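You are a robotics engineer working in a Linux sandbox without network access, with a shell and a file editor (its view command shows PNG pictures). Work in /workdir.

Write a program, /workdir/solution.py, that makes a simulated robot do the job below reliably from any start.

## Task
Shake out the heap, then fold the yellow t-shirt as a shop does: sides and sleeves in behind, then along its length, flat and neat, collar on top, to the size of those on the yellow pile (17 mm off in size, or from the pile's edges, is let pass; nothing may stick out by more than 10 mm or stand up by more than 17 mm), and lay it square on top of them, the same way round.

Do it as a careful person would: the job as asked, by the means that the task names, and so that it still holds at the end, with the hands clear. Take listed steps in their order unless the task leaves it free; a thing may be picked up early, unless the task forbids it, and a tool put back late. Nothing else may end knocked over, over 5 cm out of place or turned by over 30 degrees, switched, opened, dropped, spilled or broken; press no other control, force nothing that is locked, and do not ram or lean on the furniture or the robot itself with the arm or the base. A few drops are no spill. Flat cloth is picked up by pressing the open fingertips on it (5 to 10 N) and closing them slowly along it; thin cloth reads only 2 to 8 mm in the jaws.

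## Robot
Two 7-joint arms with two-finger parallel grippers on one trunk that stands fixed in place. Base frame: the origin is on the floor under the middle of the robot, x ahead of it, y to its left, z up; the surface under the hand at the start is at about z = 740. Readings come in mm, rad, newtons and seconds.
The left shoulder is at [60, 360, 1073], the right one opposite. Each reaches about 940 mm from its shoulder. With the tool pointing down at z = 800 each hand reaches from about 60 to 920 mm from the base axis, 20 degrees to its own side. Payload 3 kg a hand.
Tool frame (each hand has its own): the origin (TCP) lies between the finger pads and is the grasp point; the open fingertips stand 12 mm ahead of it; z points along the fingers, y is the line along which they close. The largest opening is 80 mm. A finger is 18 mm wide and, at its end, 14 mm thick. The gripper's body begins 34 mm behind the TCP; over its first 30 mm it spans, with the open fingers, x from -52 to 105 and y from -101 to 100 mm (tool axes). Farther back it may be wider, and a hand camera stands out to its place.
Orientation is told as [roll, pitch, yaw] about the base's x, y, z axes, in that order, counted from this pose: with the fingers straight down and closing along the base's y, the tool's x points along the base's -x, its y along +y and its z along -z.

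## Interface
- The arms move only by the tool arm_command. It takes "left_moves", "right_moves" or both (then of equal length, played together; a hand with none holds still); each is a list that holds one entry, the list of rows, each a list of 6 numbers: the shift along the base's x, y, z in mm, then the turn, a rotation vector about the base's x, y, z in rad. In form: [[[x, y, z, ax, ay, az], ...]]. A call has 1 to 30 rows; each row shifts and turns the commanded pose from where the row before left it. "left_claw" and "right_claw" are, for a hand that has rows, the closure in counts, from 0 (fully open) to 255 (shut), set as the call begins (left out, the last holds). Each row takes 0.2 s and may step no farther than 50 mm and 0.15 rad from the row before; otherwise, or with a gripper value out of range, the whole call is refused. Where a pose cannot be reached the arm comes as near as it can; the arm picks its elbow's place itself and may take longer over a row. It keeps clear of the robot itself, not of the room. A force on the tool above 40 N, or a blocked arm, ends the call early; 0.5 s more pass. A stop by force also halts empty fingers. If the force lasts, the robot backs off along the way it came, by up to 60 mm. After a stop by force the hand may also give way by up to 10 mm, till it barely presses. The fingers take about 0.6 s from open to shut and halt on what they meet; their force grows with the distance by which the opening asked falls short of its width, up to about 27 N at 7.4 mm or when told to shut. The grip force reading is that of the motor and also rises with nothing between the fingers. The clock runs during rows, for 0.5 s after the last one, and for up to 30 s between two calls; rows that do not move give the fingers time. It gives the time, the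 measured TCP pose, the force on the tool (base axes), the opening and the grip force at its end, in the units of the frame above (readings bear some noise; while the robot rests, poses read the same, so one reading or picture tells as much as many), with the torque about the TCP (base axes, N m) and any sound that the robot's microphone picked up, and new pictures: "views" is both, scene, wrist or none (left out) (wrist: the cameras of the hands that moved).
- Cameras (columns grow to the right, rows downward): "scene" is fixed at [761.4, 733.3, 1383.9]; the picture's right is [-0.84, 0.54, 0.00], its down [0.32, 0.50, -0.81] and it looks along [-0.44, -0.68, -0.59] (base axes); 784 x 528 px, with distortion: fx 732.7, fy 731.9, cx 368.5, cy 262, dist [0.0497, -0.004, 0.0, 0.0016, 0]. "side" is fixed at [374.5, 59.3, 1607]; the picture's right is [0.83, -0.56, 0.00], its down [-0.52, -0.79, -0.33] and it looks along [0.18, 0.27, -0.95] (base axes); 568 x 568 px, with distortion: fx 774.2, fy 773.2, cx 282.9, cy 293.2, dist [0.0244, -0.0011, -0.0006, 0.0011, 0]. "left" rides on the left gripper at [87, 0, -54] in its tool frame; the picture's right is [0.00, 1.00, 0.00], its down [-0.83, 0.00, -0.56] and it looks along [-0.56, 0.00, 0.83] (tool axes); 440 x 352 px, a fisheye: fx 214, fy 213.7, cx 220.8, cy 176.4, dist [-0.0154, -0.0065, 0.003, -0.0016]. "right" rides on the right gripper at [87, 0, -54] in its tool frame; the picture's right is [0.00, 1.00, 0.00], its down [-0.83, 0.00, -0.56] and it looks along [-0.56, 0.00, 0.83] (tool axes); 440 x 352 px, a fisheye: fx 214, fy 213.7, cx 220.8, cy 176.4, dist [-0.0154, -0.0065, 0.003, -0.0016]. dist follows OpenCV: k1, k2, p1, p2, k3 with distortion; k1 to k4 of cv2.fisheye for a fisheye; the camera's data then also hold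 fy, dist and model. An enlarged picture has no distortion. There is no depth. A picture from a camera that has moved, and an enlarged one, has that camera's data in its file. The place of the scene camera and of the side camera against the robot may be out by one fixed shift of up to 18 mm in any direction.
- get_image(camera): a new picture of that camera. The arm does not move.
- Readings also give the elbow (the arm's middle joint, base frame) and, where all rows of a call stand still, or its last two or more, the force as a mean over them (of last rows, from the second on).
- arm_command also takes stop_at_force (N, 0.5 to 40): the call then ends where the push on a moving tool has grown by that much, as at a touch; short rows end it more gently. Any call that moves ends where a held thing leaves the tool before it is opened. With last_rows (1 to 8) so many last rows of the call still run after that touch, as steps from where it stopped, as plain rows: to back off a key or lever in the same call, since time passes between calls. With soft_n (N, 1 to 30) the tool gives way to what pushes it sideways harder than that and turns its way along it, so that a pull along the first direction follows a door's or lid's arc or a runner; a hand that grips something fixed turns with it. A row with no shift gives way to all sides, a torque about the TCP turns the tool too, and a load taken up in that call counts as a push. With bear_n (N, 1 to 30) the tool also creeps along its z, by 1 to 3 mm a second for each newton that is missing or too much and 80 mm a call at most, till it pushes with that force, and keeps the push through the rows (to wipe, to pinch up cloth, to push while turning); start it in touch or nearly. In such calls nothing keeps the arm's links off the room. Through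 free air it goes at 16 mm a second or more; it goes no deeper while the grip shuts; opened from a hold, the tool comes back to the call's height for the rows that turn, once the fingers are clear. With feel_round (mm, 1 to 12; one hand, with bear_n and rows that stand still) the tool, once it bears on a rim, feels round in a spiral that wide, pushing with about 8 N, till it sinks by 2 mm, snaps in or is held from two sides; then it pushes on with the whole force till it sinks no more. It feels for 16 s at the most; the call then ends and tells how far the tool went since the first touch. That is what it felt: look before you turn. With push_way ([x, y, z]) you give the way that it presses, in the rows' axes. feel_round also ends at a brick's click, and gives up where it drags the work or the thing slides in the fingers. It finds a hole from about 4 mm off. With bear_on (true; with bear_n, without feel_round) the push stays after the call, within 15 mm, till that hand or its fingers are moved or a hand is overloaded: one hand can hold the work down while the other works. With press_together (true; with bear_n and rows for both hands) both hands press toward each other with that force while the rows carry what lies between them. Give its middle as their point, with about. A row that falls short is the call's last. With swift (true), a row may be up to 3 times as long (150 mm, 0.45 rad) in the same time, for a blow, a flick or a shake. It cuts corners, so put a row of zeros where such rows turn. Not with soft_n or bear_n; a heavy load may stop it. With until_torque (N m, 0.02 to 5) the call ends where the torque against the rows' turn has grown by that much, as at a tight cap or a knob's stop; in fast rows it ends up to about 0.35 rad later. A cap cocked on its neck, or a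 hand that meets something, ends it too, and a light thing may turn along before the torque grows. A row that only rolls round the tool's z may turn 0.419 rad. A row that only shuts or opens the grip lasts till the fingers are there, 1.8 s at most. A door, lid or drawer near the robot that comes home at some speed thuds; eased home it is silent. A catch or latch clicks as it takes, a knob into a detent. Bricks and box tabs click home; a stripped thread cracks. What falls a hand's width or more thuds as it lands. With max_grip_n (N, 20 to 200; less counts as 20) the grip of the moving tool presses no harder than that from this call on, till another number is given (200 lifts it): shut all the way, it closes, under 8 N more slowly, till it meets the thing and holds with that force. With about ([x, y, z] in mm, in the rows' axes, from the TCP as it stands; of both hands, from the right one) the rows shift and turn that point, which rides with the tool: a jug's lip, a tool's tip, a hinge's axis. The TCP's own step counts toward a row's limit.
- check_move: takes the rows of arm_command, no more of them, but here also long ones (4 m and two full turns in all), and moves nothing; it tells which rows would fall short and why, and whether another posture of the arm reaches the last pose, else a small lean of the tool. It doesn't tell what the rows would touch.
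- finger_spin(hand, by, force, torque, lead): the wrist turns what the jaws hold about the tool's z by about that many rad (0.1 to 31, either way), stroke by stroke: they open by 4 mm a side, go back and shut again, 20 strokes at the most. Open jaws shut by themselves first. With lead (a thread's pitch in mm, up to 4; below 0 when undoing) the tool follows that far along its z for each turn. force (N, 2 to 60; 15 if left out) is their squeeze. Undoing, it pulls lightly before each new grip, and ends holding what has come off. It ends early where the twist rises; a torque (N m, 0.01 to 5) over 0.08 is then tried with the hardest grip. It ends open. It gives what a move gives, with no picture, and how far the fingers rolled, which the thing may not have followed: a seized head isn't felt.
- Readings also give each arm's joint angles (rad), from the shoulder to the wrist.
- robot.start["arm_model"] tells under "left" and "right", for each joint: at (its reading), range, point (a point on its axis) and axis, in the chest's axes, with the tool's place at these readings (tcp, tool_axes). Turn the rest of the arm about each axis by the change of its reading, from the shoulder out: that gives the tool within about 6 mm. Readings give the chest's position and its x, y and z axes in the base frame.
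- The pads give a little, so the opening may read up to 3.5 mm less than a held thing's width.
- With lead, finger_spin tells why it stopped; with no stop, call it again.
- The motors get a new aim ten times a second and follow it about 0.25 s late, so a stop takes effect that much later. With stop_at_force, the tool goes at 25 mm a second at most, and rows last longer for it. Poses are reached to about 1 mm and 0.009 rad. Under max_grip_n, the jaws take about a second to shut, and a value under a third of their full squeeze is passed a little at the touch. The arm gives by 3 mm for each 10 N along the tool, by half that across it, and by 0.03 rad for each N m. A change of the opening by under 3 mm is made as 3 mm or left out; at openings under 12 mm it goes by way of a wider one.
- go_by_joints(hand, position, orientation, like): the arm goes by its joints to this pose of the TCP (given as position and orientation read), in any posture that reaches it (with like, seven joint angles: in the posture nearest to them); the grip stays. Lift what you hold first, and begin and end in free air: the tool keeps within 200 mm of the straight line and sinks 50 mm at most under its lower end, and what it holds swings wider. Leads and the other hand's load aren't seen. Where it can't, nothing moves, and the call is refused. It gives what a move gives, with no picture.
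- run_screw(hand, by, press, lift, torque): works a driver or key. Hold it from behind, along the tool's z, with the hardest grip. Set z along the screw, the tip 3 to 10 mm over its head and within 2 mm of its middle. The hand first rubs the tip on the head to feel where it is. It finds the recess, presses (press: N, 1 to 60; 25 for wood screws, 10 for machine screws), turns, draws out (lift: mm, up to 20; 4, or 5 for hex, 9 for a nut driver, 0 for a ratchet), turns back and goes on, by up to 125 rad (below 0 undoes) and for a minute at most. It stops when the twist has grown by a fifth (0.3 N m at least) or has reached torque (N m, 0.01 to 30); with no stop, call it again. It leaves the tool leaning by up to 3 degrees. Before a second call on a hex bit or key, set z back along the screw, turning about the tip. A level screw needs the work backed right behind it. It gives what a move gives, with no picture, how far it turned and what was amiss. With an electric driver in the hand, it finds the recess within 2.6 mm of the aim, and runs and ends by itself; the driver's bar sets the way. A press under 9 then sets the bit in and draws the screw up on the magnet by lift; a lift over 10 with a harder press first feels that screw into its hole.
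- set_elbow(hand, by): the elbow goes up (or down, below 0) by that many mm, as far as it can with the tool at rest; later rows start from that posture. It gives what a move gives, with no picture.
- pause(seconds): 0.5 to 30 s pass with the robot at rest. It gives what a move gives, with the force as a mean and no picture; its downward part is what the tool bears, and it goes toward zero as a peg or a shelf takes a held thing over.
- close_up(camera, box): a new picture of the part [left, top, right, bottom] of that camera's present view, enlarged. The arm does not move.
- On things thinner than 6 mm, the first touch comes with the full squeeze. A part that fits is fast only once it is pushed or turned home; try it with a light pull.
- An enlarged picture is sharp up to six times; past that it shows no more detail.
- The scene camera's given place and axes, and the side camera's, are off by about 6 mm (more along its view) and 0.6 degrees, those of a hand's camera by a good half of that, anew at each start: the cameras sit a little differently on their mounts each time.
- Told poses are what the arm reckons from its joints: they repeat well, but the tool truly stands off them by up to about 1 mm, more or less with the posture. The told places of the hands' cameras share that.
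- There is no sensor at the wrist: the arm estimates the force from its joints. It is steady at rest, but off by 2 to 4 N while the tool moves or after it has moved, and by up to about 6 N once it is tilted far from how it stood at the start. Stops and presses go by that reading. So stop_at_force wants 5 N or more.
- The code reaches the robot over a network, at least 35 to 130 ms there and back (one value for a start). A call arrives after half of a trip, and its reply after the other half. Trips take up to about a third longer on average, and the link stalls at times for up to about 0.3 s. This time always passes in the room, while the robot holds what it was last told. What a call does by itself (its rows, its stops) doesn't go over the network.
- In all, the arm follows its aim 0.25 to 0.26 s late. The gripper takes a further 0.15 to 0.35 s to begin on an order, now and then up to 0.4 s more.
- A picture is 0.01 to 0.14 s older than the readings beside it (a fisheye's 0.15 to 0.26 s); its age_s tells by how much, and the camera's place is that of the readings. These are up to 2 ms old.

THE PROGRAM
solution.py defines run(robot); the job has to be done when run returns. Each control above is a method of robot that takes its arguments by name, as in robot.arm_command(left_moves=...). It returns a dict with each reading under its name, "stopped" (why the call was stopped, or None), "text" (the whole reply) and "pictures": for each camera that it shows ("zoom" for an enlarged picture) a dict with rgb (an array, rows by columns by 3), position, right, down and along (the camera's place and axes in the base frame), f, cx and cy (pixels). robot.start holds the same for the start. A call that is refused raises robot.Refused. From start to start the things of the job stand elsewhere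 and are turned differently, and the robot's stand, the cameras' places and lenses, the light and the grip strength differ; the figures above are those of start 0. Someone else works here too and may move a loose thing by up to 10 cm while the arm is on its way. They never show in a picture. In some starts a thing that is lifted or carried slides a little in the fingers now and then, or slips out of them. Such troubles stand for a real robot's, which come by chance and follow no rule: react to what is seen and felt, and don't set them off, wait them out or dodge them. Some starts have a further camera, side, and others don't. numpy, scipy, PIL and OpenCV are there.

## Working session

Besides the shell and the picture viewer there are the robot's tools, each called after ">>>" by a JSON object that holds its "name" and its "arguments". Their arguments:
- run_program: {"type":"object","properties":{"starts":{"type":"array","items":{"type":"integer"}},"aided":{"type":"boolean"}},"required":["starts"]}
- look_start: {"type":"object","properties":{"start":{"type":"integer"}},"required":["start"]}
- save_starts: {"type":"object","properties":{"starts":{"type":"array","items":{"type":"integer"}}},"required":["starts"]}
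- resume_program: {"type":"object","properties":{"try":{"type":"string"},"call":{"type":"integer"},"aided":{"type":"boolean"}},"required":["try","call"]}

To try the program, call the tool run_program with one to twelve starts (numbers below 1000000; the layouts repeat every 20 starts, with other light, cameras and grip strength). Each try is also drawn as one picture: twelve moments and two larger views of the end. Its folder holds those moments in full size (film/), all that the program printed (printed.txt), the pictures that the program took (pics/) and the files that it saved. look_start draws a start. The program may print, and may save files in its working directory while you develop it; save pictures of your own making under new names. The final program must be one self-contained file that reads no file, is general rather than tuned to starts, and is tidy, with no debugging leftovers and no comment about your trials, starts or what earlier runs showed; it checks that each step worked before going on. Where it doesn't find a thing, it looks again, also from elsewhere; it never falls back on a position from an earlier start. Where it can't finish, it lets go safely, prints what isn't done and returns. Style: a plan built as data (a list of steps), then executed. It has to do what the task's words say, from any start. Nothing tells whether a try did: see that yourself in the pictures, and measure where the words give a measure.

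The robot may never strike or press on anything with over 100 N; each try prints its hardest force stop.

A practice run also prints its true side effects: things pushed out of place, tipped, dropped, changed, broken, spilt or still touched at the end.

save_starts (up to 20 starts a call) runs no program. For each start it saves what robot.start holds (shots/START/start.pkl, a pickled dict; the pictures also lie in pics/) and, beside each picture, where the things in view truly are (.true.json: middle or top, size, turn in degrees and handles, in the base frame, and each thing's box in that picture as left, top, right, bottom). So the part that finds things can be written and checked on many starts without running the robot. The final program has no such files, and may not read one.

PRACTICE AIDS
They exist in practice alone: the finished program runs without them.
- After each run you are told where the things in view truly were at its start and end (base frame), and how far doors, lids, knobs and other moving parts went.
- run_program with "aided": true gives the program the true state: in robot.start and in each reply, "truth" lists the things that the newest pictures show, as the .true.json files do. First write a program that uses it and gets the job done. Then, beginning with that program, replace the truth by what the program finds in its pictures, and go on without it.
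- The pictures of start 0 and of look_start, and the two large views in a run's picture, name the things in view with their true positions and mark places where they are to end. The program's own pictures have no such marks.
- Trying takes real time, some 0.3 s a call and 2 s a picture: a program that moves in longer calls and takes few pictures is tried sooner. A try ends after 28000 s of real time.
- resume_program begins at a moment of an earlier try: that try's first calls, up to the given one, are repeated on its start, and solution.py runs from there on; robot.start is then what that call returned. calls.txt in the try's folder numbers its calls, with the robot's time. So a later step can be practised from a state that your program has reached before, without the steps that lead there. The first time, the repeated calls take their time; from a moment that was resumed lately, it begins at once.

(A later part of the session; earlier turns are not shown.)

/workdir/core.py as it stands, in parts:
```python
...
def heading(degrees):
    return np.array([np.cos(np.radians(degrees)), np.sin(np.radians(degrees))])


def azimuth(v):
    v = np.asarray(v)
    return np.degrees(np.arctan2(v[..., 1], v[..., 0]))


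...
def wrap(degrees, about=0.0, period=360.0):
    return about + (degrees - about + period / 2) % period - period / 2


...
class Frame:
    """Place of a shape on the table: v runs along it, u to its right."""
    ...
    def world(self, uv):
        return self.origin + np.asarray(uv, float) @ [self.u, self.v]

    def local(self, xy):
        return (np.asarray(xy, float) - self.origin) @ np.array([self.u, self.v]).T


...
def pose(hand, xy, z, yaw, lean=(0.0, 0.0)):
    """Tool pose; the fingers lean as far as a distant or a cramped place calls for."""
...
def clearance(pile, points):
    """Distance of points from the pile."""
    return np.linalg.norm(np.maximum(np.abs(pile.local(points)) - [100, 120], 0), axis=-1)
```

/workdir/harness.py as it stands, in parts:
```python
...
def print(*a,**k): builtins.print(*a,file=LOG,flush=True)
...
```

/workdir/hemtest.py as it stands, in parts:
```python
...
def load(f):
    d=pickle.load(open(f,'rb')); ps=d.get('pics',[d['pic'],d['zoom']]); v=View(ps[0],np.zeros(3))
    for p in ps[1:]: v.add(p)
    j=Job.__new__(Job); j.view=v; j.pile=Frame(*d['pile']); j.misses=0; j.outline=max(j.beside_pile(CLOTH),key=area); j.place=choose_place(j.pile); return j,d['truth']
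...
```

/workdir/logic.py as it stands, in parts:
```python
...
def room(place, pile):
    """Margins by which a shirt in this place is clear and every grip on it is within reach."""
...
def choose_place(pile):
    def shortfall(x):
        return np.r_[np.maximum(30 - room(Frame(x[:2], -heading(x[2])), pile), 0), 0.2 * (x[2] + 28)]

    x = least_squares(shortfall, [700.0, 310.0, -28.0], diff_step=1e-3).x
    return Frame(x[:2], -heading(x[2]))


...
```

```bash
cd /workdir && cat core.py
```

```text
"""Shakes out a t-shirt, folds it as a shop does and lays it on the pile.

Lengths are in mm and angles in degrees. Cloth is taken by closing the fingertips along it, and
the left hand's camera looks down on the result after every move.
"""
import cv2
import numpy as np
from scipy.optimize import least_squares
from scipy.spatial import cKDTree
from scipy.spatial.transform import Rotation

HANDS = ("left", "right")
SIDE = {"left": 1, "right": -1}
SHOULDER = {"left": np.array([60.0, 360.0, 1073.0]), "right": np.array([60.0, -360.0, 1073.0])}
DOWN = np.diag([-1.0, 1.0, -1.0])
STILL = [0.0] * 6
TABLE = 740.0
TABLE_EDGE = 246.0
CLOTH = TABLE + 3
PILE_TOP = TABLE + 42
PILE_RIM = PILE_TOP - 8
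PINCH_Z = TABLE + 14.3


class Trouble(Exception):
    """A step did not work."""


def need(ok, why):
    if not ok:
        raise Trouble(why)


# ---------------------------------------------------------------- plane geometry

def unit(v):
    return np.asarray(v, float) / max(np.linalg.norm(v), 1e-9)


def apart(a, b):
    return np.linalg.norm(np.subtract(a, b), axis=-1)


def heading(degrees):
    return np.array([np.cos(np.radians(degrees)), np.sin(np.radians(degrees))])


def azimuth(v):
    v = np.asarray(v)
    return np.degrees(np.arctan2(v[..., 1], v[..., 0]))


def left_of(v):
    return np.array([-v[1], v[0]])


def wrap(degrees, about=0.0, period=360.0):
    return about + (degrees - about + period / 2) % period - period / 2


def at(xy, z):
    xy = np.asarray(xy, float)
    return np.concatenate([xy, np.full(xy.shape[:-1] + (1,), float(z))], -1)


class Frame:
    """Place of a shape on the table: v runs along it, u to its right."""

    def __init__(self, origin, along):
        self.origin, self.v = np.asarray(origin, float), unit(along)
        self.u = -left_of(self.v)

    def world(self, uv):
        return self.origin + np.asarray(uv, float) @ [self.u, self.v]

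    def local(self, xy):
        return (np.asarray(xy, float) - self.origin) @ np.array([self.u, self.v]).T


def mirrored(half):
    half = np.array(half, float)
    return np.vstack([half, half[::-1] * [-1, 1]])


def evenly(polygon, step):
    ring = np.vstack([polygon, polygon[:1]])
    run = np.r_[0, np.cumsum(apart(ring[1:], ring[:-1]))]
    s = np.arange(0, run[-1], step)
    return np.stack([np.interp(s, run, ring[:, k]) for k in range(2)], -1)


def area(outline):
    return cv2.contourArea(outline.astype(np.float32), True)


def middle(outline):
    m = cv2.moments(outline.astype(np.float32))
    return np.array([m["m10"], m["m01"]]) / m["m00"]


SHIRT = mirrored([[161, 0], [161, 258], [198, 250], [250, 322], [135, 395], [56, 430], [50, 442], [25, 433]])
BODY = np.array([p for p in evenly(SHIRT, 8.0) if p[1] < 235 or abs(p[0]) < 130])
FOLDED = mirrored([[30, -115], [78, -111], [86, -103], [91, 20], [91, 78], [84, 87], [58, 93], [48, 104], [25, 96]])


# ---------------------------------------------------------------- arms

def radius(hand, xy):
    return apart(xy, SHOULDER[hand][:2])


def outward(hand, xy):
    return unit(np.asarray(xy) - SHOULDER[hand][:2])


def leaned(lean):
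    """Rotation that leans fingers pointing down toward a level vector, by its length in degrees."""
    return Rotation.from_rotvec(np.radians([lean[1], -lean[0], 0.0])).as_matrix()


def wrist_reach(hand, p, fingers):
    out = at(outward(hand, p[:2]), 0.0)
    side = unit(out - fingers * (out @ fingers))
    return np.linalg.norm(p - 210 * fingers - 88 * side - SHOULDER[hand])


def pose(hand, xy, z, yaw, lean=(0.0, 0.0)):
    """Tool pose; the fingers lean as far as a distant or a cramped place calls for."""
    p, out = at(xy, z), outward(hand, xy)
    cramped = np.clip((280 - radius(hand, xy)) / 3.5, 0, 20) * np.clip((1000 - z) / 150, 0, 1)
    for extra in range(0, 42, 2):
        tilt = leaned(np.asarray(lean) + (extra - cramped) * out)
        if wrist_reach(hand, p, -tilt[:, 2]) < 703:
            break
    return p, tilt @ Rotation.from_euler("z", yaw, degrees=True).as_matrix() @ DOWN


def easy_yaw(hand, xy, line, turn=0.0):
    """The yaw with the jaws closing along line that leaves the wrist most room for a later turn."""
    return wrap(azimuth(line) - 90, azimuth(outward(hand, xy)) - 45 * SIDE[hand] - turn / 2, 180)


def counts(opening):
    return int(round(255 * (1 - opening / 80)))


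def difference(a, b):
    return np.r_[b[0] - a[0], Rotation.from_matrix(b[1] @ a[1].T).as_rotvec()]


def spaced(stations, step):
    """Evenly timed stations along a list of them, the first left out. A station is {hand: pose}."""
    legs = [{h: difference(a[h], b[h]) for h in b} for a, b in zip(stations, stations[1:])]
    cost = [max(max(np.linalg.norm(d[:3]) / step, np.linalg.norm(d[3:]) / 0.13, 1e-6) for d in leg.values())
            for leg in legs]
    clock = np.r_[0, np.cumsum(cost)]
    out = []
    for t in np.linspace(0, clock[-1], int(np.ceil(clock[-1])) + 1)[1:]:
        i = min(np.searchsorted(clock, t, side="right") - 1, len(cost) - 1)
        part = (t - clock[i]) / cost[i]
        out.append({h: (stations[i][h][0] + part * d[:3],
                        Rotation.from_rotvec(part * d[3:]).as_matrix() @ stations[i][h][1])
                    for h, d in legs[i].items()})
    return out


def chain(model, angles):
    """Tool place, tool axes and elbow place at these joint angles, in the chest's axes."""
    turn, shift, joints = np.eye(3), np.zeros(3), []
    for axis, point, by in zip(model["axis"], np.array(model["point"]), np.subtract(angles, model["at"])):
        joints.append(turn @ point + shift)
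        step = cv2.Rodrigues(unit(axis) * by)[0]
        turn, shift = turn @ step, shift + turn @ (point - step @ point)
    return turn @ model["tcp"] + shift, turn @ np.transpose(model["tool_axes"]), joints[3]


def posture(model, hand, goal, swing):
    """Joint angles for a tool pose with the elbow up and swung outward by about swing mm."""
    chest = at((0, 0), SHOULDER[hand][2])
    out = outward(hand, goal[0][:2])
    elbow = SHOULDER[hand] + at(SIDE[hand] * swing * left_of(out), 300.0)
    low, high = np.transpose(model["range"]) + [[0.08], [-0.08]]

    def errors(angles):
        p, axes, e = chain(model, angles)
        return np.r_[p + chest - goal[0], 150 * (axes - goal[1]).ravel(), 0.03 * (e + chest - elbow)]

    seeds = [[-np.radians(azimuth(out) + SIDE[hand] * aside), 0.4, -np.radians(SIDE[hand] * aside), 2.0, 0, 0.8,
              SIDE[hand] * roll] for aside in (5, 50) for roll in (-2.3, 0.7)]
    fits = (least_squares(errors, np.clip(s, low, high), bounds=(low, high), max_nfev=40) for s in seeds)
    return min(fits, key=lambda r: r.cost).x


class Arms:
    """Moves the hands along poses and checks that they arrive."""

    def __init__(self, robot):
        self.robot = robot
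        self.state = robot.start

    def now(self, hand):
        turn = Rotation.from_euler("xyz", self.state[hand + "_orientation"]).as_matrix()
        return np.array(self.state[hand + "_position"], float), turn @ DOWN

    def play(self, rows, opening=None, **options):
        """Runs each hand's rows; False if they were cut short."""
        if opening is not None:
            options.update({h + "_claw": counts(opening) for h in rows})
        for first in range(0, len(next(iter(rows.values()))), 30):
            moves = {h + "_moves": [[list(map(float, r)) for r in rs[first:first + 30]]] for h, rs in rows.items()}
            self.state = self.robot.arm_command(**moves, **options)
            if self.state["stopped"] or "out of reach" in self.state["text"]:
                return False
        return True

    def miss(self, station):
        gaps = [difference(self.now(h), p) for h, p in station.items()]
        return max(np.linalg.norm(d[:3]) + 100 * np.linalg.norm(d[3:]) for d in gaps)

    def move(self, *legs, **options):
        """Each leg is (stations, mm per row). True if the hands got to the last station."""
        hands = list(legs[0][0][0])
        path = [{h: self.now(h) for h in hands}]
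        for stations, step in legs:
            path += spaced([path[-1], *stations], step)
        for _ in range(4):
            rows = {h: [difference(a[h], b[h]) for a, b in zip(path, path[1:])] for h in hands}
            if self.play(rows, **options) or self.state["stopped"]:
                break
            k = min(int(np.argmin([self.miss(s) for s in path])) + 1, len(path) - 1)
            here = {h: self.now(h) for h in hands}
            path = [here, *spaced([here, path[k]], 40), *path[k + 1:]]
        return self.miss(path[-1]) < 30

    def travel(self, hand, goal, swing=0.0):
        """Takes an empty hand through free air to a pose, in a posture with room to work."""
        if self.miss({hand: goal}) < 5:
            return True
        angles = posture(self.robot.start["arm_model"][hand], hand, goal, swing)
        turn = Rotation.from_matrix(goal[1] @ DOWN).as_euler("xyz")
        try:
            self.state = self.robot.go_by_joints(hand=hand, position=goal[0].tolist(), orientation=turn.tolist(),
                                                 like=angles.tolist())
        except self.robot.Refused:
            return self.move(([{hand: goal}], 48))
        return self.miss({hand: goal}) < 30

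    def grip(self, hands, opening):
        self.play({h: [STILL] for h in hands}, opening)

    def holds(self, hands):
        return all(0.5 < self.state[h + "_opening"] < 25 for h in hands)

    def rise(self, hands, z=900.0, **options):
        self.move(([{h: (at(self.now(h)[0][:2], max(z, self.now(h)[0][2])), self.now(h)[1]) for h in hands}], 45),
                  **options)

    def let_go(self):
        """Opens the hands, lower down if they still hold cloth, and takes them up."""
        for hand in HANDS:
            if self.state[hand + "_opening"] < 70:
                p, axes = self.now(hand)
                if self.holds([hand]) and p[2] > 870:
                    self.move(([{hand: (at(p[:2], 870), axes)}], 40))
                self.grip([hand], 50)
        self.rise(HANDS, 930)
        self.grip(HANDS, 80)


# ---------------------------------------------------------------- sight

CELL = 2.0
ORIGIN = np.array([TABLE_EDGE - 4, -200.0])
GRID = np.stack(np.meshgrid(np.arange(ORIGIN[0], 980, CELL), np.arange(ORIGIN[1], 860, CELL), indexing="ij"), -1)


def project(camera, points):
    d = np.asarray(points, float) - camera["position"]
    x, y, z = d @ camera["right"], d @ camera["down"], d @ camera["along"]
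    if camera.get("model") == "fisheye":
        r = np.hypot(x, y) + 1e-9
        angle = np.arctan2(r, z)
        scale = angle * np.polyval([*camera["dist"][::-1], 1.0], angle ** 2) / r
    else:
        scale = 1 / np.maximum(z, 1.0)
    return np.stack([x * scale * camera["f"] + camera["cx"],
                     y * scale * camera.get("fy", camera["f"]) + camera["cy"]], -1)


class View:
    """A wide picture and enlarged parts of it, read on level planes."""

    def __init__(self, picture, mount):
        self.axes = np.array([picture["right"], picture["down"], picture["along"]])
        self.eye = picture["position"] + mount @ self.axes
        self.pictures = []
        self.add(picture)

    def add(self, picture):
        self.pictures.append(dict(picture, position=self.eye))

    def colours(self, xy, z):
        out = np.zeros(xy.shape[:-1] + (3,), np.float32)
        for picture in self.pictures:
            uv = project(picture, at(xy, z)).astype(np.float32)
            size = np.array(picture["rgb"].shape[1::-1])
            inside = np.all((uv >= 1) & (uv <= size - 2), -1)
            out[inside] = cv2.remap(np.asarray(picture["rgb"], np.float32), uv, None, cv2.INTER_LINEAR)[inside]
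        return out

    def yellow(self, z):
        r, g, b = np.moveaxis(cv2.GaussianBlur(self.colours(GRID, z), (0, 0), 0.7) + 4, -1, 0)
        return (((r - b) > 0.3 * (r + b)) & (r > 0.98 * g)).astype(np.uint8)

    def dips(self, lines, gap):
        """For each of a row of lines on the cloth, how much darker it is than those gap lines away."""
        shade = np.log(self.colours(lines, CLOTH)[..., :2].sum(-1) + 8)
        return np.median((shade[2 * gap:] + shade[:-2 * gap]) / 2 - shade[gap:-gap], axis=1)


def filled(polygon):
    mask = np.zeros(GRID.shape[:2], np.uint8)
    return cv2.fillPoly(mask, [np.round((polygon - ORIGIN) / CELL)[:, ::-1].astype(np.int32)], 1)


def outlines(mask, least=4000):
    """The large patches of a mask as smooth counter-clockwise outlines, a point every 2 mm."""
    fine = cv2.resize(cv2.GaussianBlur(mask.astype(np.float32), (0, 0), 0.8), None, fx=2, fy=2) > 0.45
    found = []
    for c in cv2.findContours(fine.astype(np.uint8), cv2.RETR_EXTERNAL, cv2.CHAIN_APPROX_NONE)[0]:
        ring = (c[:, 0, ::-1] - 0.5) * CELL / 2 + ORIGIN
        if abs(area(ring)) > least:
            ring = ring if area(ring) > 0 else ring[::-1]
            found.append(evenly(np.mean([np.roll(ring, k, 0) for k in range(-2, 3)], 0), 2.0))
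    return found


def refit(frame, points, outline):
    """The frame moved a little, so that these of its points lie on the outline, and their gaps."""
    tree, centre = cKDTree(outline), points.mean(0)
    start = frame.world(centre)

    def moved(x):
        turned = Frame(start + x[:2] - 100, heading(azimuth(frame.v) + x[2] - 100))
        return Frame(turned.world(-centre), turned.v)

    fit = least_squares(lambda x: tree.query(moved(x).world(points))[0], [100.0] * 3, loss="cauchy", f_scale=4.0,
                        diff_step=4e-3, max_nfev=30)
    return moved(fit.x), fit.fun


def fit_shape(points, outline):
    """The frame in which the points of a shape lie best on an outline, and their gaps."""
    inside = filled(outline)
    depth = cv2.distanceTransform(inside, cv2.DIST_L2, 3)
    gap = np.minimum(depth + cv2.distanceTransform(1 - inside, cv2.DIST_L2, 3), 8)
    places = np.argwhere(depth[::4, ::4] >= min(35, depth[::4, ::4].max())) * 4
    centre, tries = (points.min(0) + points.max(0)) / 2, []
    for angle in range(0, 360, 6):
        ring = np.round(Frame((0, 0), heading(angle)).world(points[::2] - centre) / CELL).astype(int)
        cells = np.clip(places[:, None] + ring, 0, np.array(gap.shape) - 1)
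        cost = gap[cells[..., 0], cells[..., 1]].mean(1)
        placed = Frame(ORIGIN + CELL * places[np.argmin(cost)], heading(angle))
        tries.append((cost.min(), Frame(placed.world(-centre), placed.v)))
    fits = [refit(frame, points, outline) for _, frame in sorted(tries, key=lambda t: t[0])[:6]]
    return min(fits, key=lambda fit: np.log1p((fit[1] / 4) ** 2).sum())


def flank(frame, outline, side, v):
    """How far the outline reaches to one side of the frame's axis at v."""
    local = frame.local(outline)
    near = np.abs(local[:, 1] - v) < 4
    return (side * local[near, 0]).max() if near.any() else 0.0


def end(frame, outline, way, u):
    """The v at which the outline ends, one way along the frame, at u."""
    local = frame.local(outline)
    near = np.abs(local[:, 0] - u) < max(4, np.abs(local[:, 0] - u).min() + 1)
    return way * (way * local[near, 1]).max()


def extreme(outline, way):
    return outline[np.argmax(outline @ way)]


def pointing(outline, tip):
    """The way in which a tip of the outline points."""
    i = int(np.argmin(apart(outline, tip)))
    way = unit(outline[(i + 20) % len(outline)] - outline[i - 20])
    return -left_of(way)


def corners(outline):
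    turn = wrap(azimuth(np.roll(outline, -18, 0) - outline) - azimuth(outline - np.roll(outline, 18, 0)))
    peak = np.max([np.roll(turn, k) for k in range(-12, 13)], 0)
    return np.flatnonzero((turn == peak) & (turn > 45))


def find_hem(view, outline):
    """Frame at the middle of a hem that lies flat, v into the shirt, or None."""
    found, count = [], len(outline)
    for i in corners(outline):
        for j in corners(outline):
            width = apart(outline[i], outline[j])
            if not 210 < width < 350:
                continue
            frame = Frame((outline[i] + outline[j]) / 2, left_of(outline[j] - outline[i]))
            edge = outline[(i + np.arange((j - i) % count)) % count]
            sides = frame.local(outline[np.array([i - 40, i - 75, j + 40, j + 75]) % count])
            skew = np.abs(np.abs(sides[:, 0]) - width / 2) / np.maximum(sides[:, 1], 1)
            if np.abs(frame.local(edge)[:, 1]).max() < 28 and skew.max() < 1.1 and len(edge) < 0.68 * width:
                stitch = view.dips(edge[12:-12] + np.arange(6, 34)[:, None, None] * frame.v, 6).max()
                found.append((stitch, frame))
                print("hem?", frame.origin, int(azimuth(frame.v)), int(width), skew, round(stitch, 3))
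    stitch, frame = max(found, key=lambda f: f[0], default=(0, None))
    return frame if stitch > 0.08 else None


def neckline(view, shirt):
    """How clearly the deep neckline of the shirt's front shows."""
    u = np.linspace(-32, 32, 33)
    arcs = np.stack([np.stack([u, v + u ** 2 / 75], -1) for v in np.arange(358, 402, 0.5)])
    return view.dips(shirt.world(arcs), 8).max()


def clearance(pile, points):
    """Distance of points from the pile."""
    return np.linalg.norm(np.maximum(np.abs(pile.local(points)) - [100, 120], 0), axis=-1)
```

```bash
cd /workdir && cat mock.py && cat lg.sh && ls shots/0 shots/0/pics && ls runs && cat sn.py fl.py ends.py
```

```text
import pickle,sys,os,numpy as np,builtins
from scipy.spatial.transform import Rotation as R
os.makedirs('tmp/mock',exist_ok=True)
src=open('solution.py').read(); st=pickle.load(open('shots/0/start.pkl','rb'))
def L(f): return pickle.load(open('/workdir/runs/'+f,'rb'))
class Refused(Exception): pass
class Mock:
    Refused=Refused
    def __init__(s,seq):
        s.start=st; s.s={k:v for k,v in st.items() if k not in('pictures','truth')}; s.seq=seq; s.cur=None; s.t=0; s.q={}
    def rep(s,**k): return dict(s.s,t=s.t,stopped=None,text='',truth=s.cur and [s.cur['truth']],**k)
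    def check(s,h,what):
        g=(np.array(s.s[h+'_position']),R.from_euler('xyz',s.s[h+'_orientation']).as_matrix()@G['DOWN']); m=st['arm_model'][h]
        lo,hi=np.transpose(m['range']); q0=np.clip(s.q.get(h,m['at']),lo+.02,hi-.02)
        def err(q):
            p,ax,e=G['chain'](m,q); return np.r_[p+[0,0,1073]-g[0],150*(ax-g[1]).ravel(),.5*(q-q0)]
        r=G['least_squares'](err,q0,bounds=(lo+.01,hi-.01),max_nfev=15); s.q[h]=r.x
        if np.linalg.norm(r.fun[:12])>6: G['print']('   IK miss',what,h,g[0].round(),r.fun[:3].round(),np.linalg.norm(r.fun[3:12]).round(),r.x.round(2))
    def arm_command(s,**k):
        for h in('left','right'):
            if h+'_moves' in k:
                rows=np.array(k[h+'_moves'][0]); assert 1<=len(rows)<=30 and rows.shape[1]==6
                f=3 if k.get('swift') else 1
                assert np.linalg.norm(rows[:,:3],axis=1).max()<=50*f+1e-6 and np.linalg.norm(rows[:,3:],axis=1).max()<=.15*f,rows
                for i,r in enumerate(rows):
                    s.s[h+'_position']=np.add(s.s[h+'_position'],r[:3]); s.s[h+'_orientation']=(R.from_rotvec(r[3:])*R.from_euler('xyz',s.s[h+'_orientation'])).as_euler('xyz')
                    if IK and (i%2==0 or i==len(rows)-1): s.check(h,i)
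                if h+'_claw' in k: c=k[h+'_claw']; assert 0<=c<=255; s.s[h+'_opening']=max(3,round(80*(1-c/255)))
        s.t+=.2*len(rows)+.5; return s.rep()
    def go_by_joints(s,hand,position,orientation,like):
        s.s[hand+'_position']=position; s.s[hand+'_orientation']=orientation; s.s[hand+'_joint angles']=like; s.q[hand]=np.array(like); s.t+=3
        if IK: s.check(hand,'joints')
        return s.rep()
    def get_image(s,camera):
        if s.s['left_position'][2]>1000: s.cur=L(s.seq.pop(0))
        return s.rep(pictures={camera:s.cur['pic']})
    def close_up(s,camera,box):
        assert 0<=box[0]<box[2]<=440 and 0<=box[1]<box[3]<=352,box
        return s.rep(pictures={'zoom':s.cur['zoom']})
    def __getattr__(s,n): return lambda **k:s.rep()
IK='ik' in sys.argv
os.chdir('tmp/mock'); G={}; exec(src,G)
def mp(job,g,turned=False):
    job.look(g,1080,turned) if IK else 0; job.pile=G['Frame'](*eval(os.environ.get('PILE','(568,-45),(1,.11)'))); return True
G['measure_pile']=mp
faces=[False]*4; G['face_up']=lambda j,s:faces.pop(0)
G['P'].update(eval(os.environ.get('V','{}'))); G['VARIANTS']={}; G['P']['attempts']=1
R18='018_start3/snap_%s.pkl'
seq={'shake_out':[R18%x for x in('02u','03u','04u','05u','06u')],'fold_side':[R18%x for x in('07side','08side','09side','10side','10side','10side')],'fold_length':[R18%'11packet'],'strip_look':[R18%'10side'],'inspect':[R18%'13end']*3,'find_pile':[R18%'01pile']*3}
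import inspect as I
def gi(s,camera):
    for f in I.stack():
        if f.function in('stereo','mp','fold_over'): break
        if f.function in seq: s.cur=L(seq[f.function].pop(0)); break
    return s.rep(pictures={camera:s.cur['pic']})
Mock.get_image=gi
G['run'](Mock(seq)); G['LOG'].close(); print(open('log.txt').read())
for d in $(ls -d runs/$1_start* | sort -V); do echo "=== $d"; grep -E "$2" $d/log.txt | sed 's/np.float64//g;s/array//g' | cut -c1-${3:-190}; done
shots/0:
pics
start.pkl

shots/0/pics:
000_left.json
000_left.png
000_left.true.json
000_right.json
000_right.png
000_right.true.json
000_scene.json
000_scene.png
000_scene.true.json
000_side.json
000_side.png
000_side.true.json
002_start1
003_start0
004_start0
004_start3
004_start5
004_start6
005_start0
005_start1
005_start10
005_start17
005_start2
005_start3
005_start4
005_start5
005_start6
005_start7
005_start8
005_start9
006_start0
006_start1
006_start10
006_start17
006_start2
006_start3
006_start4
006_start5
006_start6
006_start7
006_start8
006_start9
007_start0
008_start0
009_start0
009_start1
009_start2
009_start3
009_start4
009_start5
010_start0
011_start0
012_start0
013_start0
014_start0
015_start0
016_start0
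017_start0
018_start0
018_start1
018_start10
018_start11
018_start12
018_start2
018_start3
018_start4
018_start5
018_start6
018_start8
018_start9
019_start0
020_start8
021_start3
022_start0
022_start13
022_start14
022_start15
022_start16
022_start17
022_start18
022_start19
022_start2
022_start4
022_start7
022_start9
023_start0
023_start1
023_start11
023_start12
023_start13
023_start14
023_start17
023_start19
023_start3
023_start4
023_start7
023_start9
024_start1
024_start12
024_start2
024_start3
import cv2,numpy as np,sys,glob,os,pickle,re
exec(open('core.py').read())
# sn.py RUN COLS SCALE pattern [starts] [x0 x1 y0 y1]; COLS 0 = a row per start
def mkview(ps):
    v=View(ps[0],np.zeros(3))
    for p in ps[1:]: v.add(p)
    return v
def tile(f,a,s):
    d=pickle.load(open(f,'rb')); v=mkview(d.get('pics',[d['pic'],d['zoom']])); t=d['truth']; z=745; F=None
    if 'end' in f or 'pile' in f:
        o=[o for o in d['all'] or [] if o['name'].startswith('folded') and o['centre'][2]>765]; z=794 if 'end' in f else 774
        F=Frame(o[0]['centre'][:2],heading(o[0]['yaw']+90)) if o else Frame(*d['pile'])
    elif MODE=='shirt' and d.get('shirt'):
        F=Frame(*d['shirt']); F=Frame(F.world([0,220 if 'side' in f or 'u.' in f else 320]),F.v); z=745 if 'packet' not in f else 752
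    if F is None: F=Frame(((a[0]+a[1])/2,(a[2]+a[3])/2),(1,0))
    H,W=(a[1]-a[0])/2,(a[3]-a[2])/2
    uv=np.stack(np.meshgrid(np.arange(-W,W,s),np.arange(H,-H,-s)),-1); im=v.colours(F.world(uv),z).astype('u1')[:,:,::-1].copy()
    px=lambda q:((np.array(q)*[1,-1]+[W,H])/s).astype(int)
    if 'end' in f or 'pile' in f: cv2.polylines(im,[px(mirrored([[94.5,-114.5],[94.5,114.5]]))],True,(255,0,0),1)
    elif MODE=='shirt':
        for u in(-92,92): cv2.line(im,px([u,-H]),px([u,H]),(255,0,0),1)
    if t:
        for i,p in enumerate(t['own_corners']+[t['neck']]):
            q=px(F.local(p[:2])); cv2.circle(im,q,2,(0,0,255),-1); cv2.putText(im,'hHsSn'[i],(q[0]+4,q[1]),0,0.5,(255,255,255),1)
    cv2.putText(im,f[5:-4].replace('_start',' s').replace('snap_','')+(' %d'%t['top_z'] if t else ''),(3,12),0,0.45,(255,255,255),1)
    return im
MODE=os.environ.get('M','')
runs=sorted(glob.glob('runs/'+sys.argv[1]+'*'),key=lambda r:(r[5:8],len(r),r)); c=int(sys.argv[2]); s=float(sys.argv[3]); pat=sys.argv[4]
if len(sys.argv)>5 and sys.argv[5]!='all': runs=[r for k in sys.argv[5].split(',') for r in runs if r.endswith('start'+k)]
a=[float(x) for x in sys.argv[6:]] or [230,850,80,760]
rows=[[tile(f,a,s) for f in sorted(glob.glob(r+'/snap_*.pkl')) if re.search(r'_\d+('+pat+r')\.pkl',f)] for r in runs]; rows=[r for r in rows if r]
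if c: T=sum(rows,[]); rows=[T[i:i+c] for i in range(0,len(T),c)]
n=max(map(len,rows)); im=np.vstack([np.hstack(r+[r[0]*0]*(n-len(r))) for r in rows]); print(im.shape); cv2.imwrite(os.environ.get('O','tmp/m.png'),im)
import sys,re
src=open('sn.py').read()
src=src.replace("if c: T=sum","""def seq(r):
    F=sorted(glob.glob(r+'/snap_*.pkl')); K=[i for i,f in enumerate(F) if 'side' in f]; A=int(os.environ.get('A',0))
    S=[i for i in K if i-1 not in K]
    if len(S)<=A: return []
    out=[F[S[A]-1]]
    for f in F[S[A]:]:
        if 'u.' in f: break
        if 'pile' not in f: out.append(f)
    return out
rows=[[tile(f,a,s) for f in seq(r)] for r in runs]; rows=[r for r in rows if r]
if c: T=sum""")
src=src.replace("elif MODE=='shirt' and d.get('shirt'):","elif 'u.' in f and t: h=np.array(t['own_corners'])[:2,:2].mean(0); F=Frame(h,np.array(t['neck'][:2])-h); F=Frame(F.world([0,220]),F.v)\n    elif MODE=='shirt' and d.get('shirt'):")
exec(src)
import cv2,glob,numpy as np,sys
T=[]
for r in sorted(glob.glob(f'runs/{sys.argv[1]}_*'),key=lambda r:(len(r),r)):
    if not glob.glob(r+'/snap_*end.pkl') and len(sys.argv)<3: continue
    f=sorted(glob.glob(r+'/film/*.png'))[-1]; im=cv2.imread(f); b,g,rr=np.moveaxis(im.astype(float),-1,0)
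    m=((rr-b)>.36*(rr+b))&(rr>g)&(rr>50); n,l,st,c=cv2.connectedComponentsWithStats(m.astype('u1'))
    if n<2: continue
    k=1+np.argmax(st[1:,4]); x,y=c[k]; z=2.0
    t=cv2.warpAffine(im,np.array([[z,0,225-z*x],[0,z,150-z*y]]),(450,300),flags=cv2.INTER_CUBIC); cv2.putText(t,r[9:],(5,20),0,.6,(255,255,255),1); T.append(t)
T+=[T[0]*0]*(-len(T)%4)
cv2.imwrite('tmp/m.png',np.vstack([np.hstack(T[i:i+4]) for i in range(0,len(T),4)])); print(len(T))
```

```bash
cd /workdir && cat > tmp/piles.py <<'E'
import json,numpy as np,glob
exec(open('core.py').read()); exec(open('logic.py').read())
np.set_printoptions(precision=0,suppress=True,linewidth=200)
for n in range(20):
    objs=[]
    for f in glob.glob(f'shots/{n}/pics/*.true.json'):
        d=json.load(open(f)); objs+= d if isinstance(d,list) else d.get('things',[])
    o=[o for o in objs if o['name'].startswith('folded') and o['centre'][2]>765][0]
    pile=Frame(o['centre'][:2],heading(o['yaw']+90)); pl=choose_place(pile)
    st=pl.world([-63,15]); ang=wrap(azimuth(pl.u),90)
    p,ax=pose('right',st,757,ang,8*heading(ang)+4*pl.v)
    lean=np.degrees(np.arccos(-ax[2,2]))
    cs=np.array([[105,y,z] for y in(-30,30) for z in(-34,-64)]+[[40,y,-34] for y in(-101,101)])@ax.T+p
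    print(n,pile.origin,round(azimuth(pile.v)),'place',pl.origin,round(azimuth(-pl.v)),room(pl,pile),'lean',round(lean),'cl',clearance(pile,cs[:,:2]),'z',cs[:,2])
E
python3 tmp/piles.py; sh lg.sh 022 'fold |packet|Could|flat\?' 150 | grep -A14 "start2$" | head -40; grep -n -B3 -A3 "force" runs/022_start2/log.txt | cut -c1-200 | tail -12
```

```text
0 [695.  14.] 30 place [694. 271.] -31 [32. 40. 36. 30. 33. 30. 30. 86.] lean 18 cl [ 25.  20.  78.  73.   0. 169.] z [757. 785. 758. 787. 775. 780.]
1 [657. -64.] -3 place [694. 271.] -31 [84. 40. 36. 30. 33. 30. 30. 86.] lean 18 cl [ 76.  68. 104.  96.  98. 192.] z [757. 785. 758. 787. 775. 780.]
2 [620.  41.] -9 place [688. 300.] -28 [ 5. 30. 19. 14. 25. 21. 21. 95.] lean 23 cl [ 0.  0. 18.  7. 31. 98.] z [747. 774. 746. 774. 773. 772.]
3 [568. -47.] 7 place [694. 271.] -31 [63. 40. 36. 30. 33. 30. 30. 86.] lean 18 cl [ 54.  46.  91.  83.  74. 183.] z [757. 785. 758. 787. 775. 780.]
4 [569. -55.] 13 place [694. 271.] -31 [62. 40. 36. 30. 33. 30. 30. 86.] lean 18 cl [ 54.  47.  95.  88.  78. 189.] z [757. 785. 758. 787. 775. 780.]
5 [593. -59.] 0 place [694. 271.] -31 [82. 40. 36. 30. 33. 30. 30. 86.] lean 18 cl [ 73.  65. 104.  96.  90. 193.] z [757. 785. 758. 787. 775. 780.]
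6 [712. -33.] -15 place [694. 272.] -31 [29. 40. 36. 29. 33. 30. 30. 86.] lean 18 cl [ 21.  15.  75.  73.  59. 164.] z [757. 785. 758. 787. 775. 780.]
7 [689. -18.] -10 place [694. 274.] -31 [28. 39. 34. 28. 32. 29. 30. 86.] lean 18 cl [ 21.  12.  51.  46.  54. 145.] z [757. 785. 758. 787. 775. 780.]
8 [582. -11.] -25 place [694. 271.] -31 [30. 40. 36. 30. 33. 30. 30. 86.] lean 18 cl [ 29.  20.  35.  26.  84. 106.] z [757. 785. 758. 787. 775. 780.]
9 [607. -16.] 26 place [692. 277.] -31 [26. 38. 33. 27. 30. 26. 29. 88.] lean 18 cl [ 18.  12.  68.  62.  40. 161.] z [757. 785. 758. 787. 775. 780.]
10 [737.  36.] -3 place [681. 274.] -32 [ 8. 29. 44. 37. 27. 14. 23. 96.] lean 14 cl [ 18.  20.  71.  73.   0. 138.] z [763. 793. 766. 795. 776. 785.]
11 [702. -45.] 7 place [694. 271.] -31 [77. 40. 36. 30. 33. 30. 30. 86.] lean 18 cl [ 68.  61. 105.  97.  74. 197.] z [757. 785. 758. 787. 775. 780.]
12 [710. -38.] 24 place [694. 271.] -31 [84. 40. 36. 30. 33. 30. 30. 86.] lean 18 cl [ 77.  71. 125. 120.  54. 219.] z [757. 785. 758. 787. 775. 780.]
13 [648. -12.] -12 place [694. 275.] -31 [28. 39. 34. 27. 32. 29. 30. 87.] lean 18 cl [ 21.  12.  40.  31.  57. 127.] z [757. 785. 758. 787. 775. 780.]
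14 [633. -37.] 7 place [694. 271.] -31 [61. 40. 36. 30. 33. 30. 30. 86.] lean 18 cl [ 52.  44.  89.  81.  57. 181.] z [757. 785. 758. 787. 775. 780.]
15 [687. -15.] 12 place [694. 271.] -31 [49. 40. 36. 30. 33. 30. 30. 86.] lean 18 cl [ 41.  34.  82.  74.  38. 175.] z [757. 785. 758. 787. 775. 780.]
16 [583. -14.] -24 place [694. 271.] -31 [33. 40. 36. 30. 33. 30. 30. 86.] lean 18 cl [ 32.  22.  39.  29.  85. 111.] z [757. 785. 758. 787. 775. 780.]
17 [654. -49.] 13 place [694. 271.] -31 [76. 40. 36. 30. 33. 30. 30. 86.] lean 18 cl [ 67.  60. 109. 102.  63. 202.] z [757. 785. 758. 787. 775. 780.]
18 [691. -46.] -5 place [694. 271.] -31 [61. 40. 36. 30. 33. 30. 30. 86.] lean 18 cl [ 53.  45.  82.  75.  78. 175.] z [757. 785. 758. 787. 775. 780.]
19 [593.  -8.] 16 place [693. 278.] -31 [26. 38. 32. 26. 30. 27. 29. 88.] lean 20 cl [ 17.  10.  61.  53.  34. 154.] z [753. 781. 754. 783. 774. 777.]
=== runs/022_start2
flat? [705.4 291.1] 153 0.85 0.99
fold 1 h 145 40 half 85
fold 1 s 202 280 half 101
fold -1 h 149 42 half 87
fold -1 s 180 281 half 95
Could not fold the shirt along its length: a hand could not get to the cloth.
Not done: fold the shirt along its length; lay it on the pile, collar on top; check; pat; check
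=== runs/022_start4
flat? [697.4 265.5] 149 0.73 0.83
flat? [690.7 269.6] 151 0.72 0.82
Could not shake the shirt out and lay it face down: the shirt did not come to lie flat.
Not done: shake the shirt out and lay it face down; fold in the first side and sleeve; fold in the second side and sleeve; look; fold the shirt along 
=== runs/022_start7
flat? [499.4 547. ] -85 0.7 0.77
81-SNAP 11 side call 105 wall 1198 {'lies_open': 0.51, 'top_z': 785.0}
82-prof [75 75 75 81 87 91 90 89 89 86 83] [78 81 86 91 96 98 96 94 93 91 91] moved [  1.2   0.4   7.8 430.4]
83-STEREO strip top 785.0
84: [114 6s] t=220.1 stopped in row 6 (right hand): the force on the tool passed its limit at 40 N (the reading |l [730 354 768] F[ 0  1 -1] o44.0 |r [676 238 770] F[ 0  0 -1] o43.5
85-Could not fold the shirt along its length: a hand could not get to the cloth.
86- [115 13s] t=221.7  |l [730 354 768] F[ 0  1 -1] o50.0
87- [116 7s] t=222.7  |r [676 238 770] F[0 0 0] o49.7
```

```bash
cd /workdir && cat > tmp/off.py <<'E'
import json,numpy as np,glob,pickle,re
exec(open('core.py').read()); exec(open('logic.py').read())
np.set_printoptions(precision=0,suppress=True,linewidth=200)
for r in sorted(glob.glob('runs/02[23]_*')):
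    F=sorted(glob.glob(r+'/snap_*.pkl')); K=[i for i,f in enumerate(F) if 'side' in f]
    if not K: continue
    d=pickle.load(open(F[K[0]-1],'rb')); pile=Frame(*d['pile']); pl=choose_place(pile); t=d['truth']
    h=np.array(t['own_corners'])[:2,:2].mean(0); v=np.array(t['neck'][:2])-h
    print(r,pl.local(h),round(wrap(azimuth(v)-azimuth(pl.v)),1),pl.local(np.array(t['own_corners'])[:,:2]).ravel(),round(np.linalg.norm(v)), open(r+'/log.txt').readline()[:70].strip())
E
python3 tmp/off.py
```

```text
runs/022_start0 [ 1. -3.] 0.2 [ 150.   -2. -147.   -3. -177.  301.  162.  303.] 427 layout 0 {'lay': (13, 15, 0, 42, 14, 22), 'hv': 55, 'pat': True}
runs/022_start13 [ 6. -0.] 1.6 [ 153.   -2. -141.    2. -193.  289.  181.  311.] 425 layout 13 {'lay': (13, 15, 0, 42, 14, 22)}
runs/022_start14 [ 4. -7.] 1.1 [ 160.   -6. -153.   -8. -160.  291.  190.  308.] 416 layout 14 {'lay': (24, 12, 90, 42, 0, 6), 'sd': 2, 'pat': True}
runs/022_start16 [ 6. -4.] 0.9 [ 154.   -6. -142.   -2. -168.  286.  236.  338.] 423 layout 16 {'lay': (13, 15, 0, 42, 14, 22), 'sd': 2}
runs/022_start18 [-0. -5.] 1.6 [ 144.   -6. -145.   -4. -191.  275.  175.  297.] 408 layout 18 {'lay': (16, 16, 45, 46, 10, 16), 'pat': True}
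runs/022_start2 [ 2. -2.] 1.7 [ 149.   -2. -144.   -2. -191.  271.  184.  311.] 405 layout 2 {'lay': (16, 16, 45, 46, 10, 16), 'sd': 2}
runs/023_start0 [0. 8.] 2.9 [ 145.    5. -145.   11. -195.  278.  170.  317.] 416 layout 0 {}
runs/023_start1 [ 5. -0.] 3.1 [ 160.    3. -150.   -3. -189.  276.  162.  294.] 409 layout 1 {'lay': (16, 16, 45, 46, 10, 16)}
runs/023_start11 [-2.  3.] -0.6 [ 147.   -3. -150.    8. -232.  329.  193.  299.] 403 layout 11 {'lay': (16, 16, 45, 46, 10, 16), 'hhalf': 64}
runs/023_start12 [-4.  3.] -0.8 [ 147.    1. -154.    4. -214.  297.  229.  316.] 408 layout 12 {'parts': 'sh', 'sv': (295, 320), 'srise': 5, 'hrise': -15,
runs/023_start13 [ 8. -6.] 1.1 [ 159.   -2. -143.  -10. -160.  285.  164.  304.] 425 layout 13 {'one': False, 'hhalf': 83}
runs/023_start14 [ 1. -1.] -1.4 [ 149.   -6. -147.    4. -176.  304.  181.  291.] 428 layout 14 {'parts': 'sh', 'sv': (295, 320), 'srise': 5, 'hrise': -15,
runs/023_start17 [-3. -6.] -0.6 [ 148.   -5. -154.   -7. -188.  264.  137.  277.] 411 layout 17 {'one': False, 'hhalf': 83, 'lay': (16, 16, 45, 46, 10, 16)}
runs/023_start19 [-1. 11.] -3.0 [ 151.    6. -153.   16. -227.  338.  205.  346.] 398 layout 19 {'parts': 'sh', 'sv': (295, 320), 'srise': 5, 'hrise': -15,
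runs/023_start3 [ 7. -4.] 1.2 [ 157.   -6. -143.   -2. -179.  294.  183.  317.] 425 layout 3 {'parts': 'sh', 'sv': (295, 320), 'srise': 5, 'hrise': -15, '
runs/023_start4 [-11.  -6.] -1.1 [ 141.    3. -162.  -14. -214.  282.  158.  264.] 401 layout 4 {'parts': 'sh', 'sv': (295, 320), 'srise': 5, 'hrise': -15, '
runs/023_start9 [7. 4.] 1.1 [ 154.    6. -139.    3. -146.  296.  157.  367.] 428 layout 9 {'parts': 'sh', 'sv': (295, 320), 'srise': 5, 'hrise': -15, '
```

```bash
cd /workdir && M=shirt python3 fl.py 023 0 2.0 side 14,19,3,9 0 480 0 480
```

```text
(960, 1440, 3)
```

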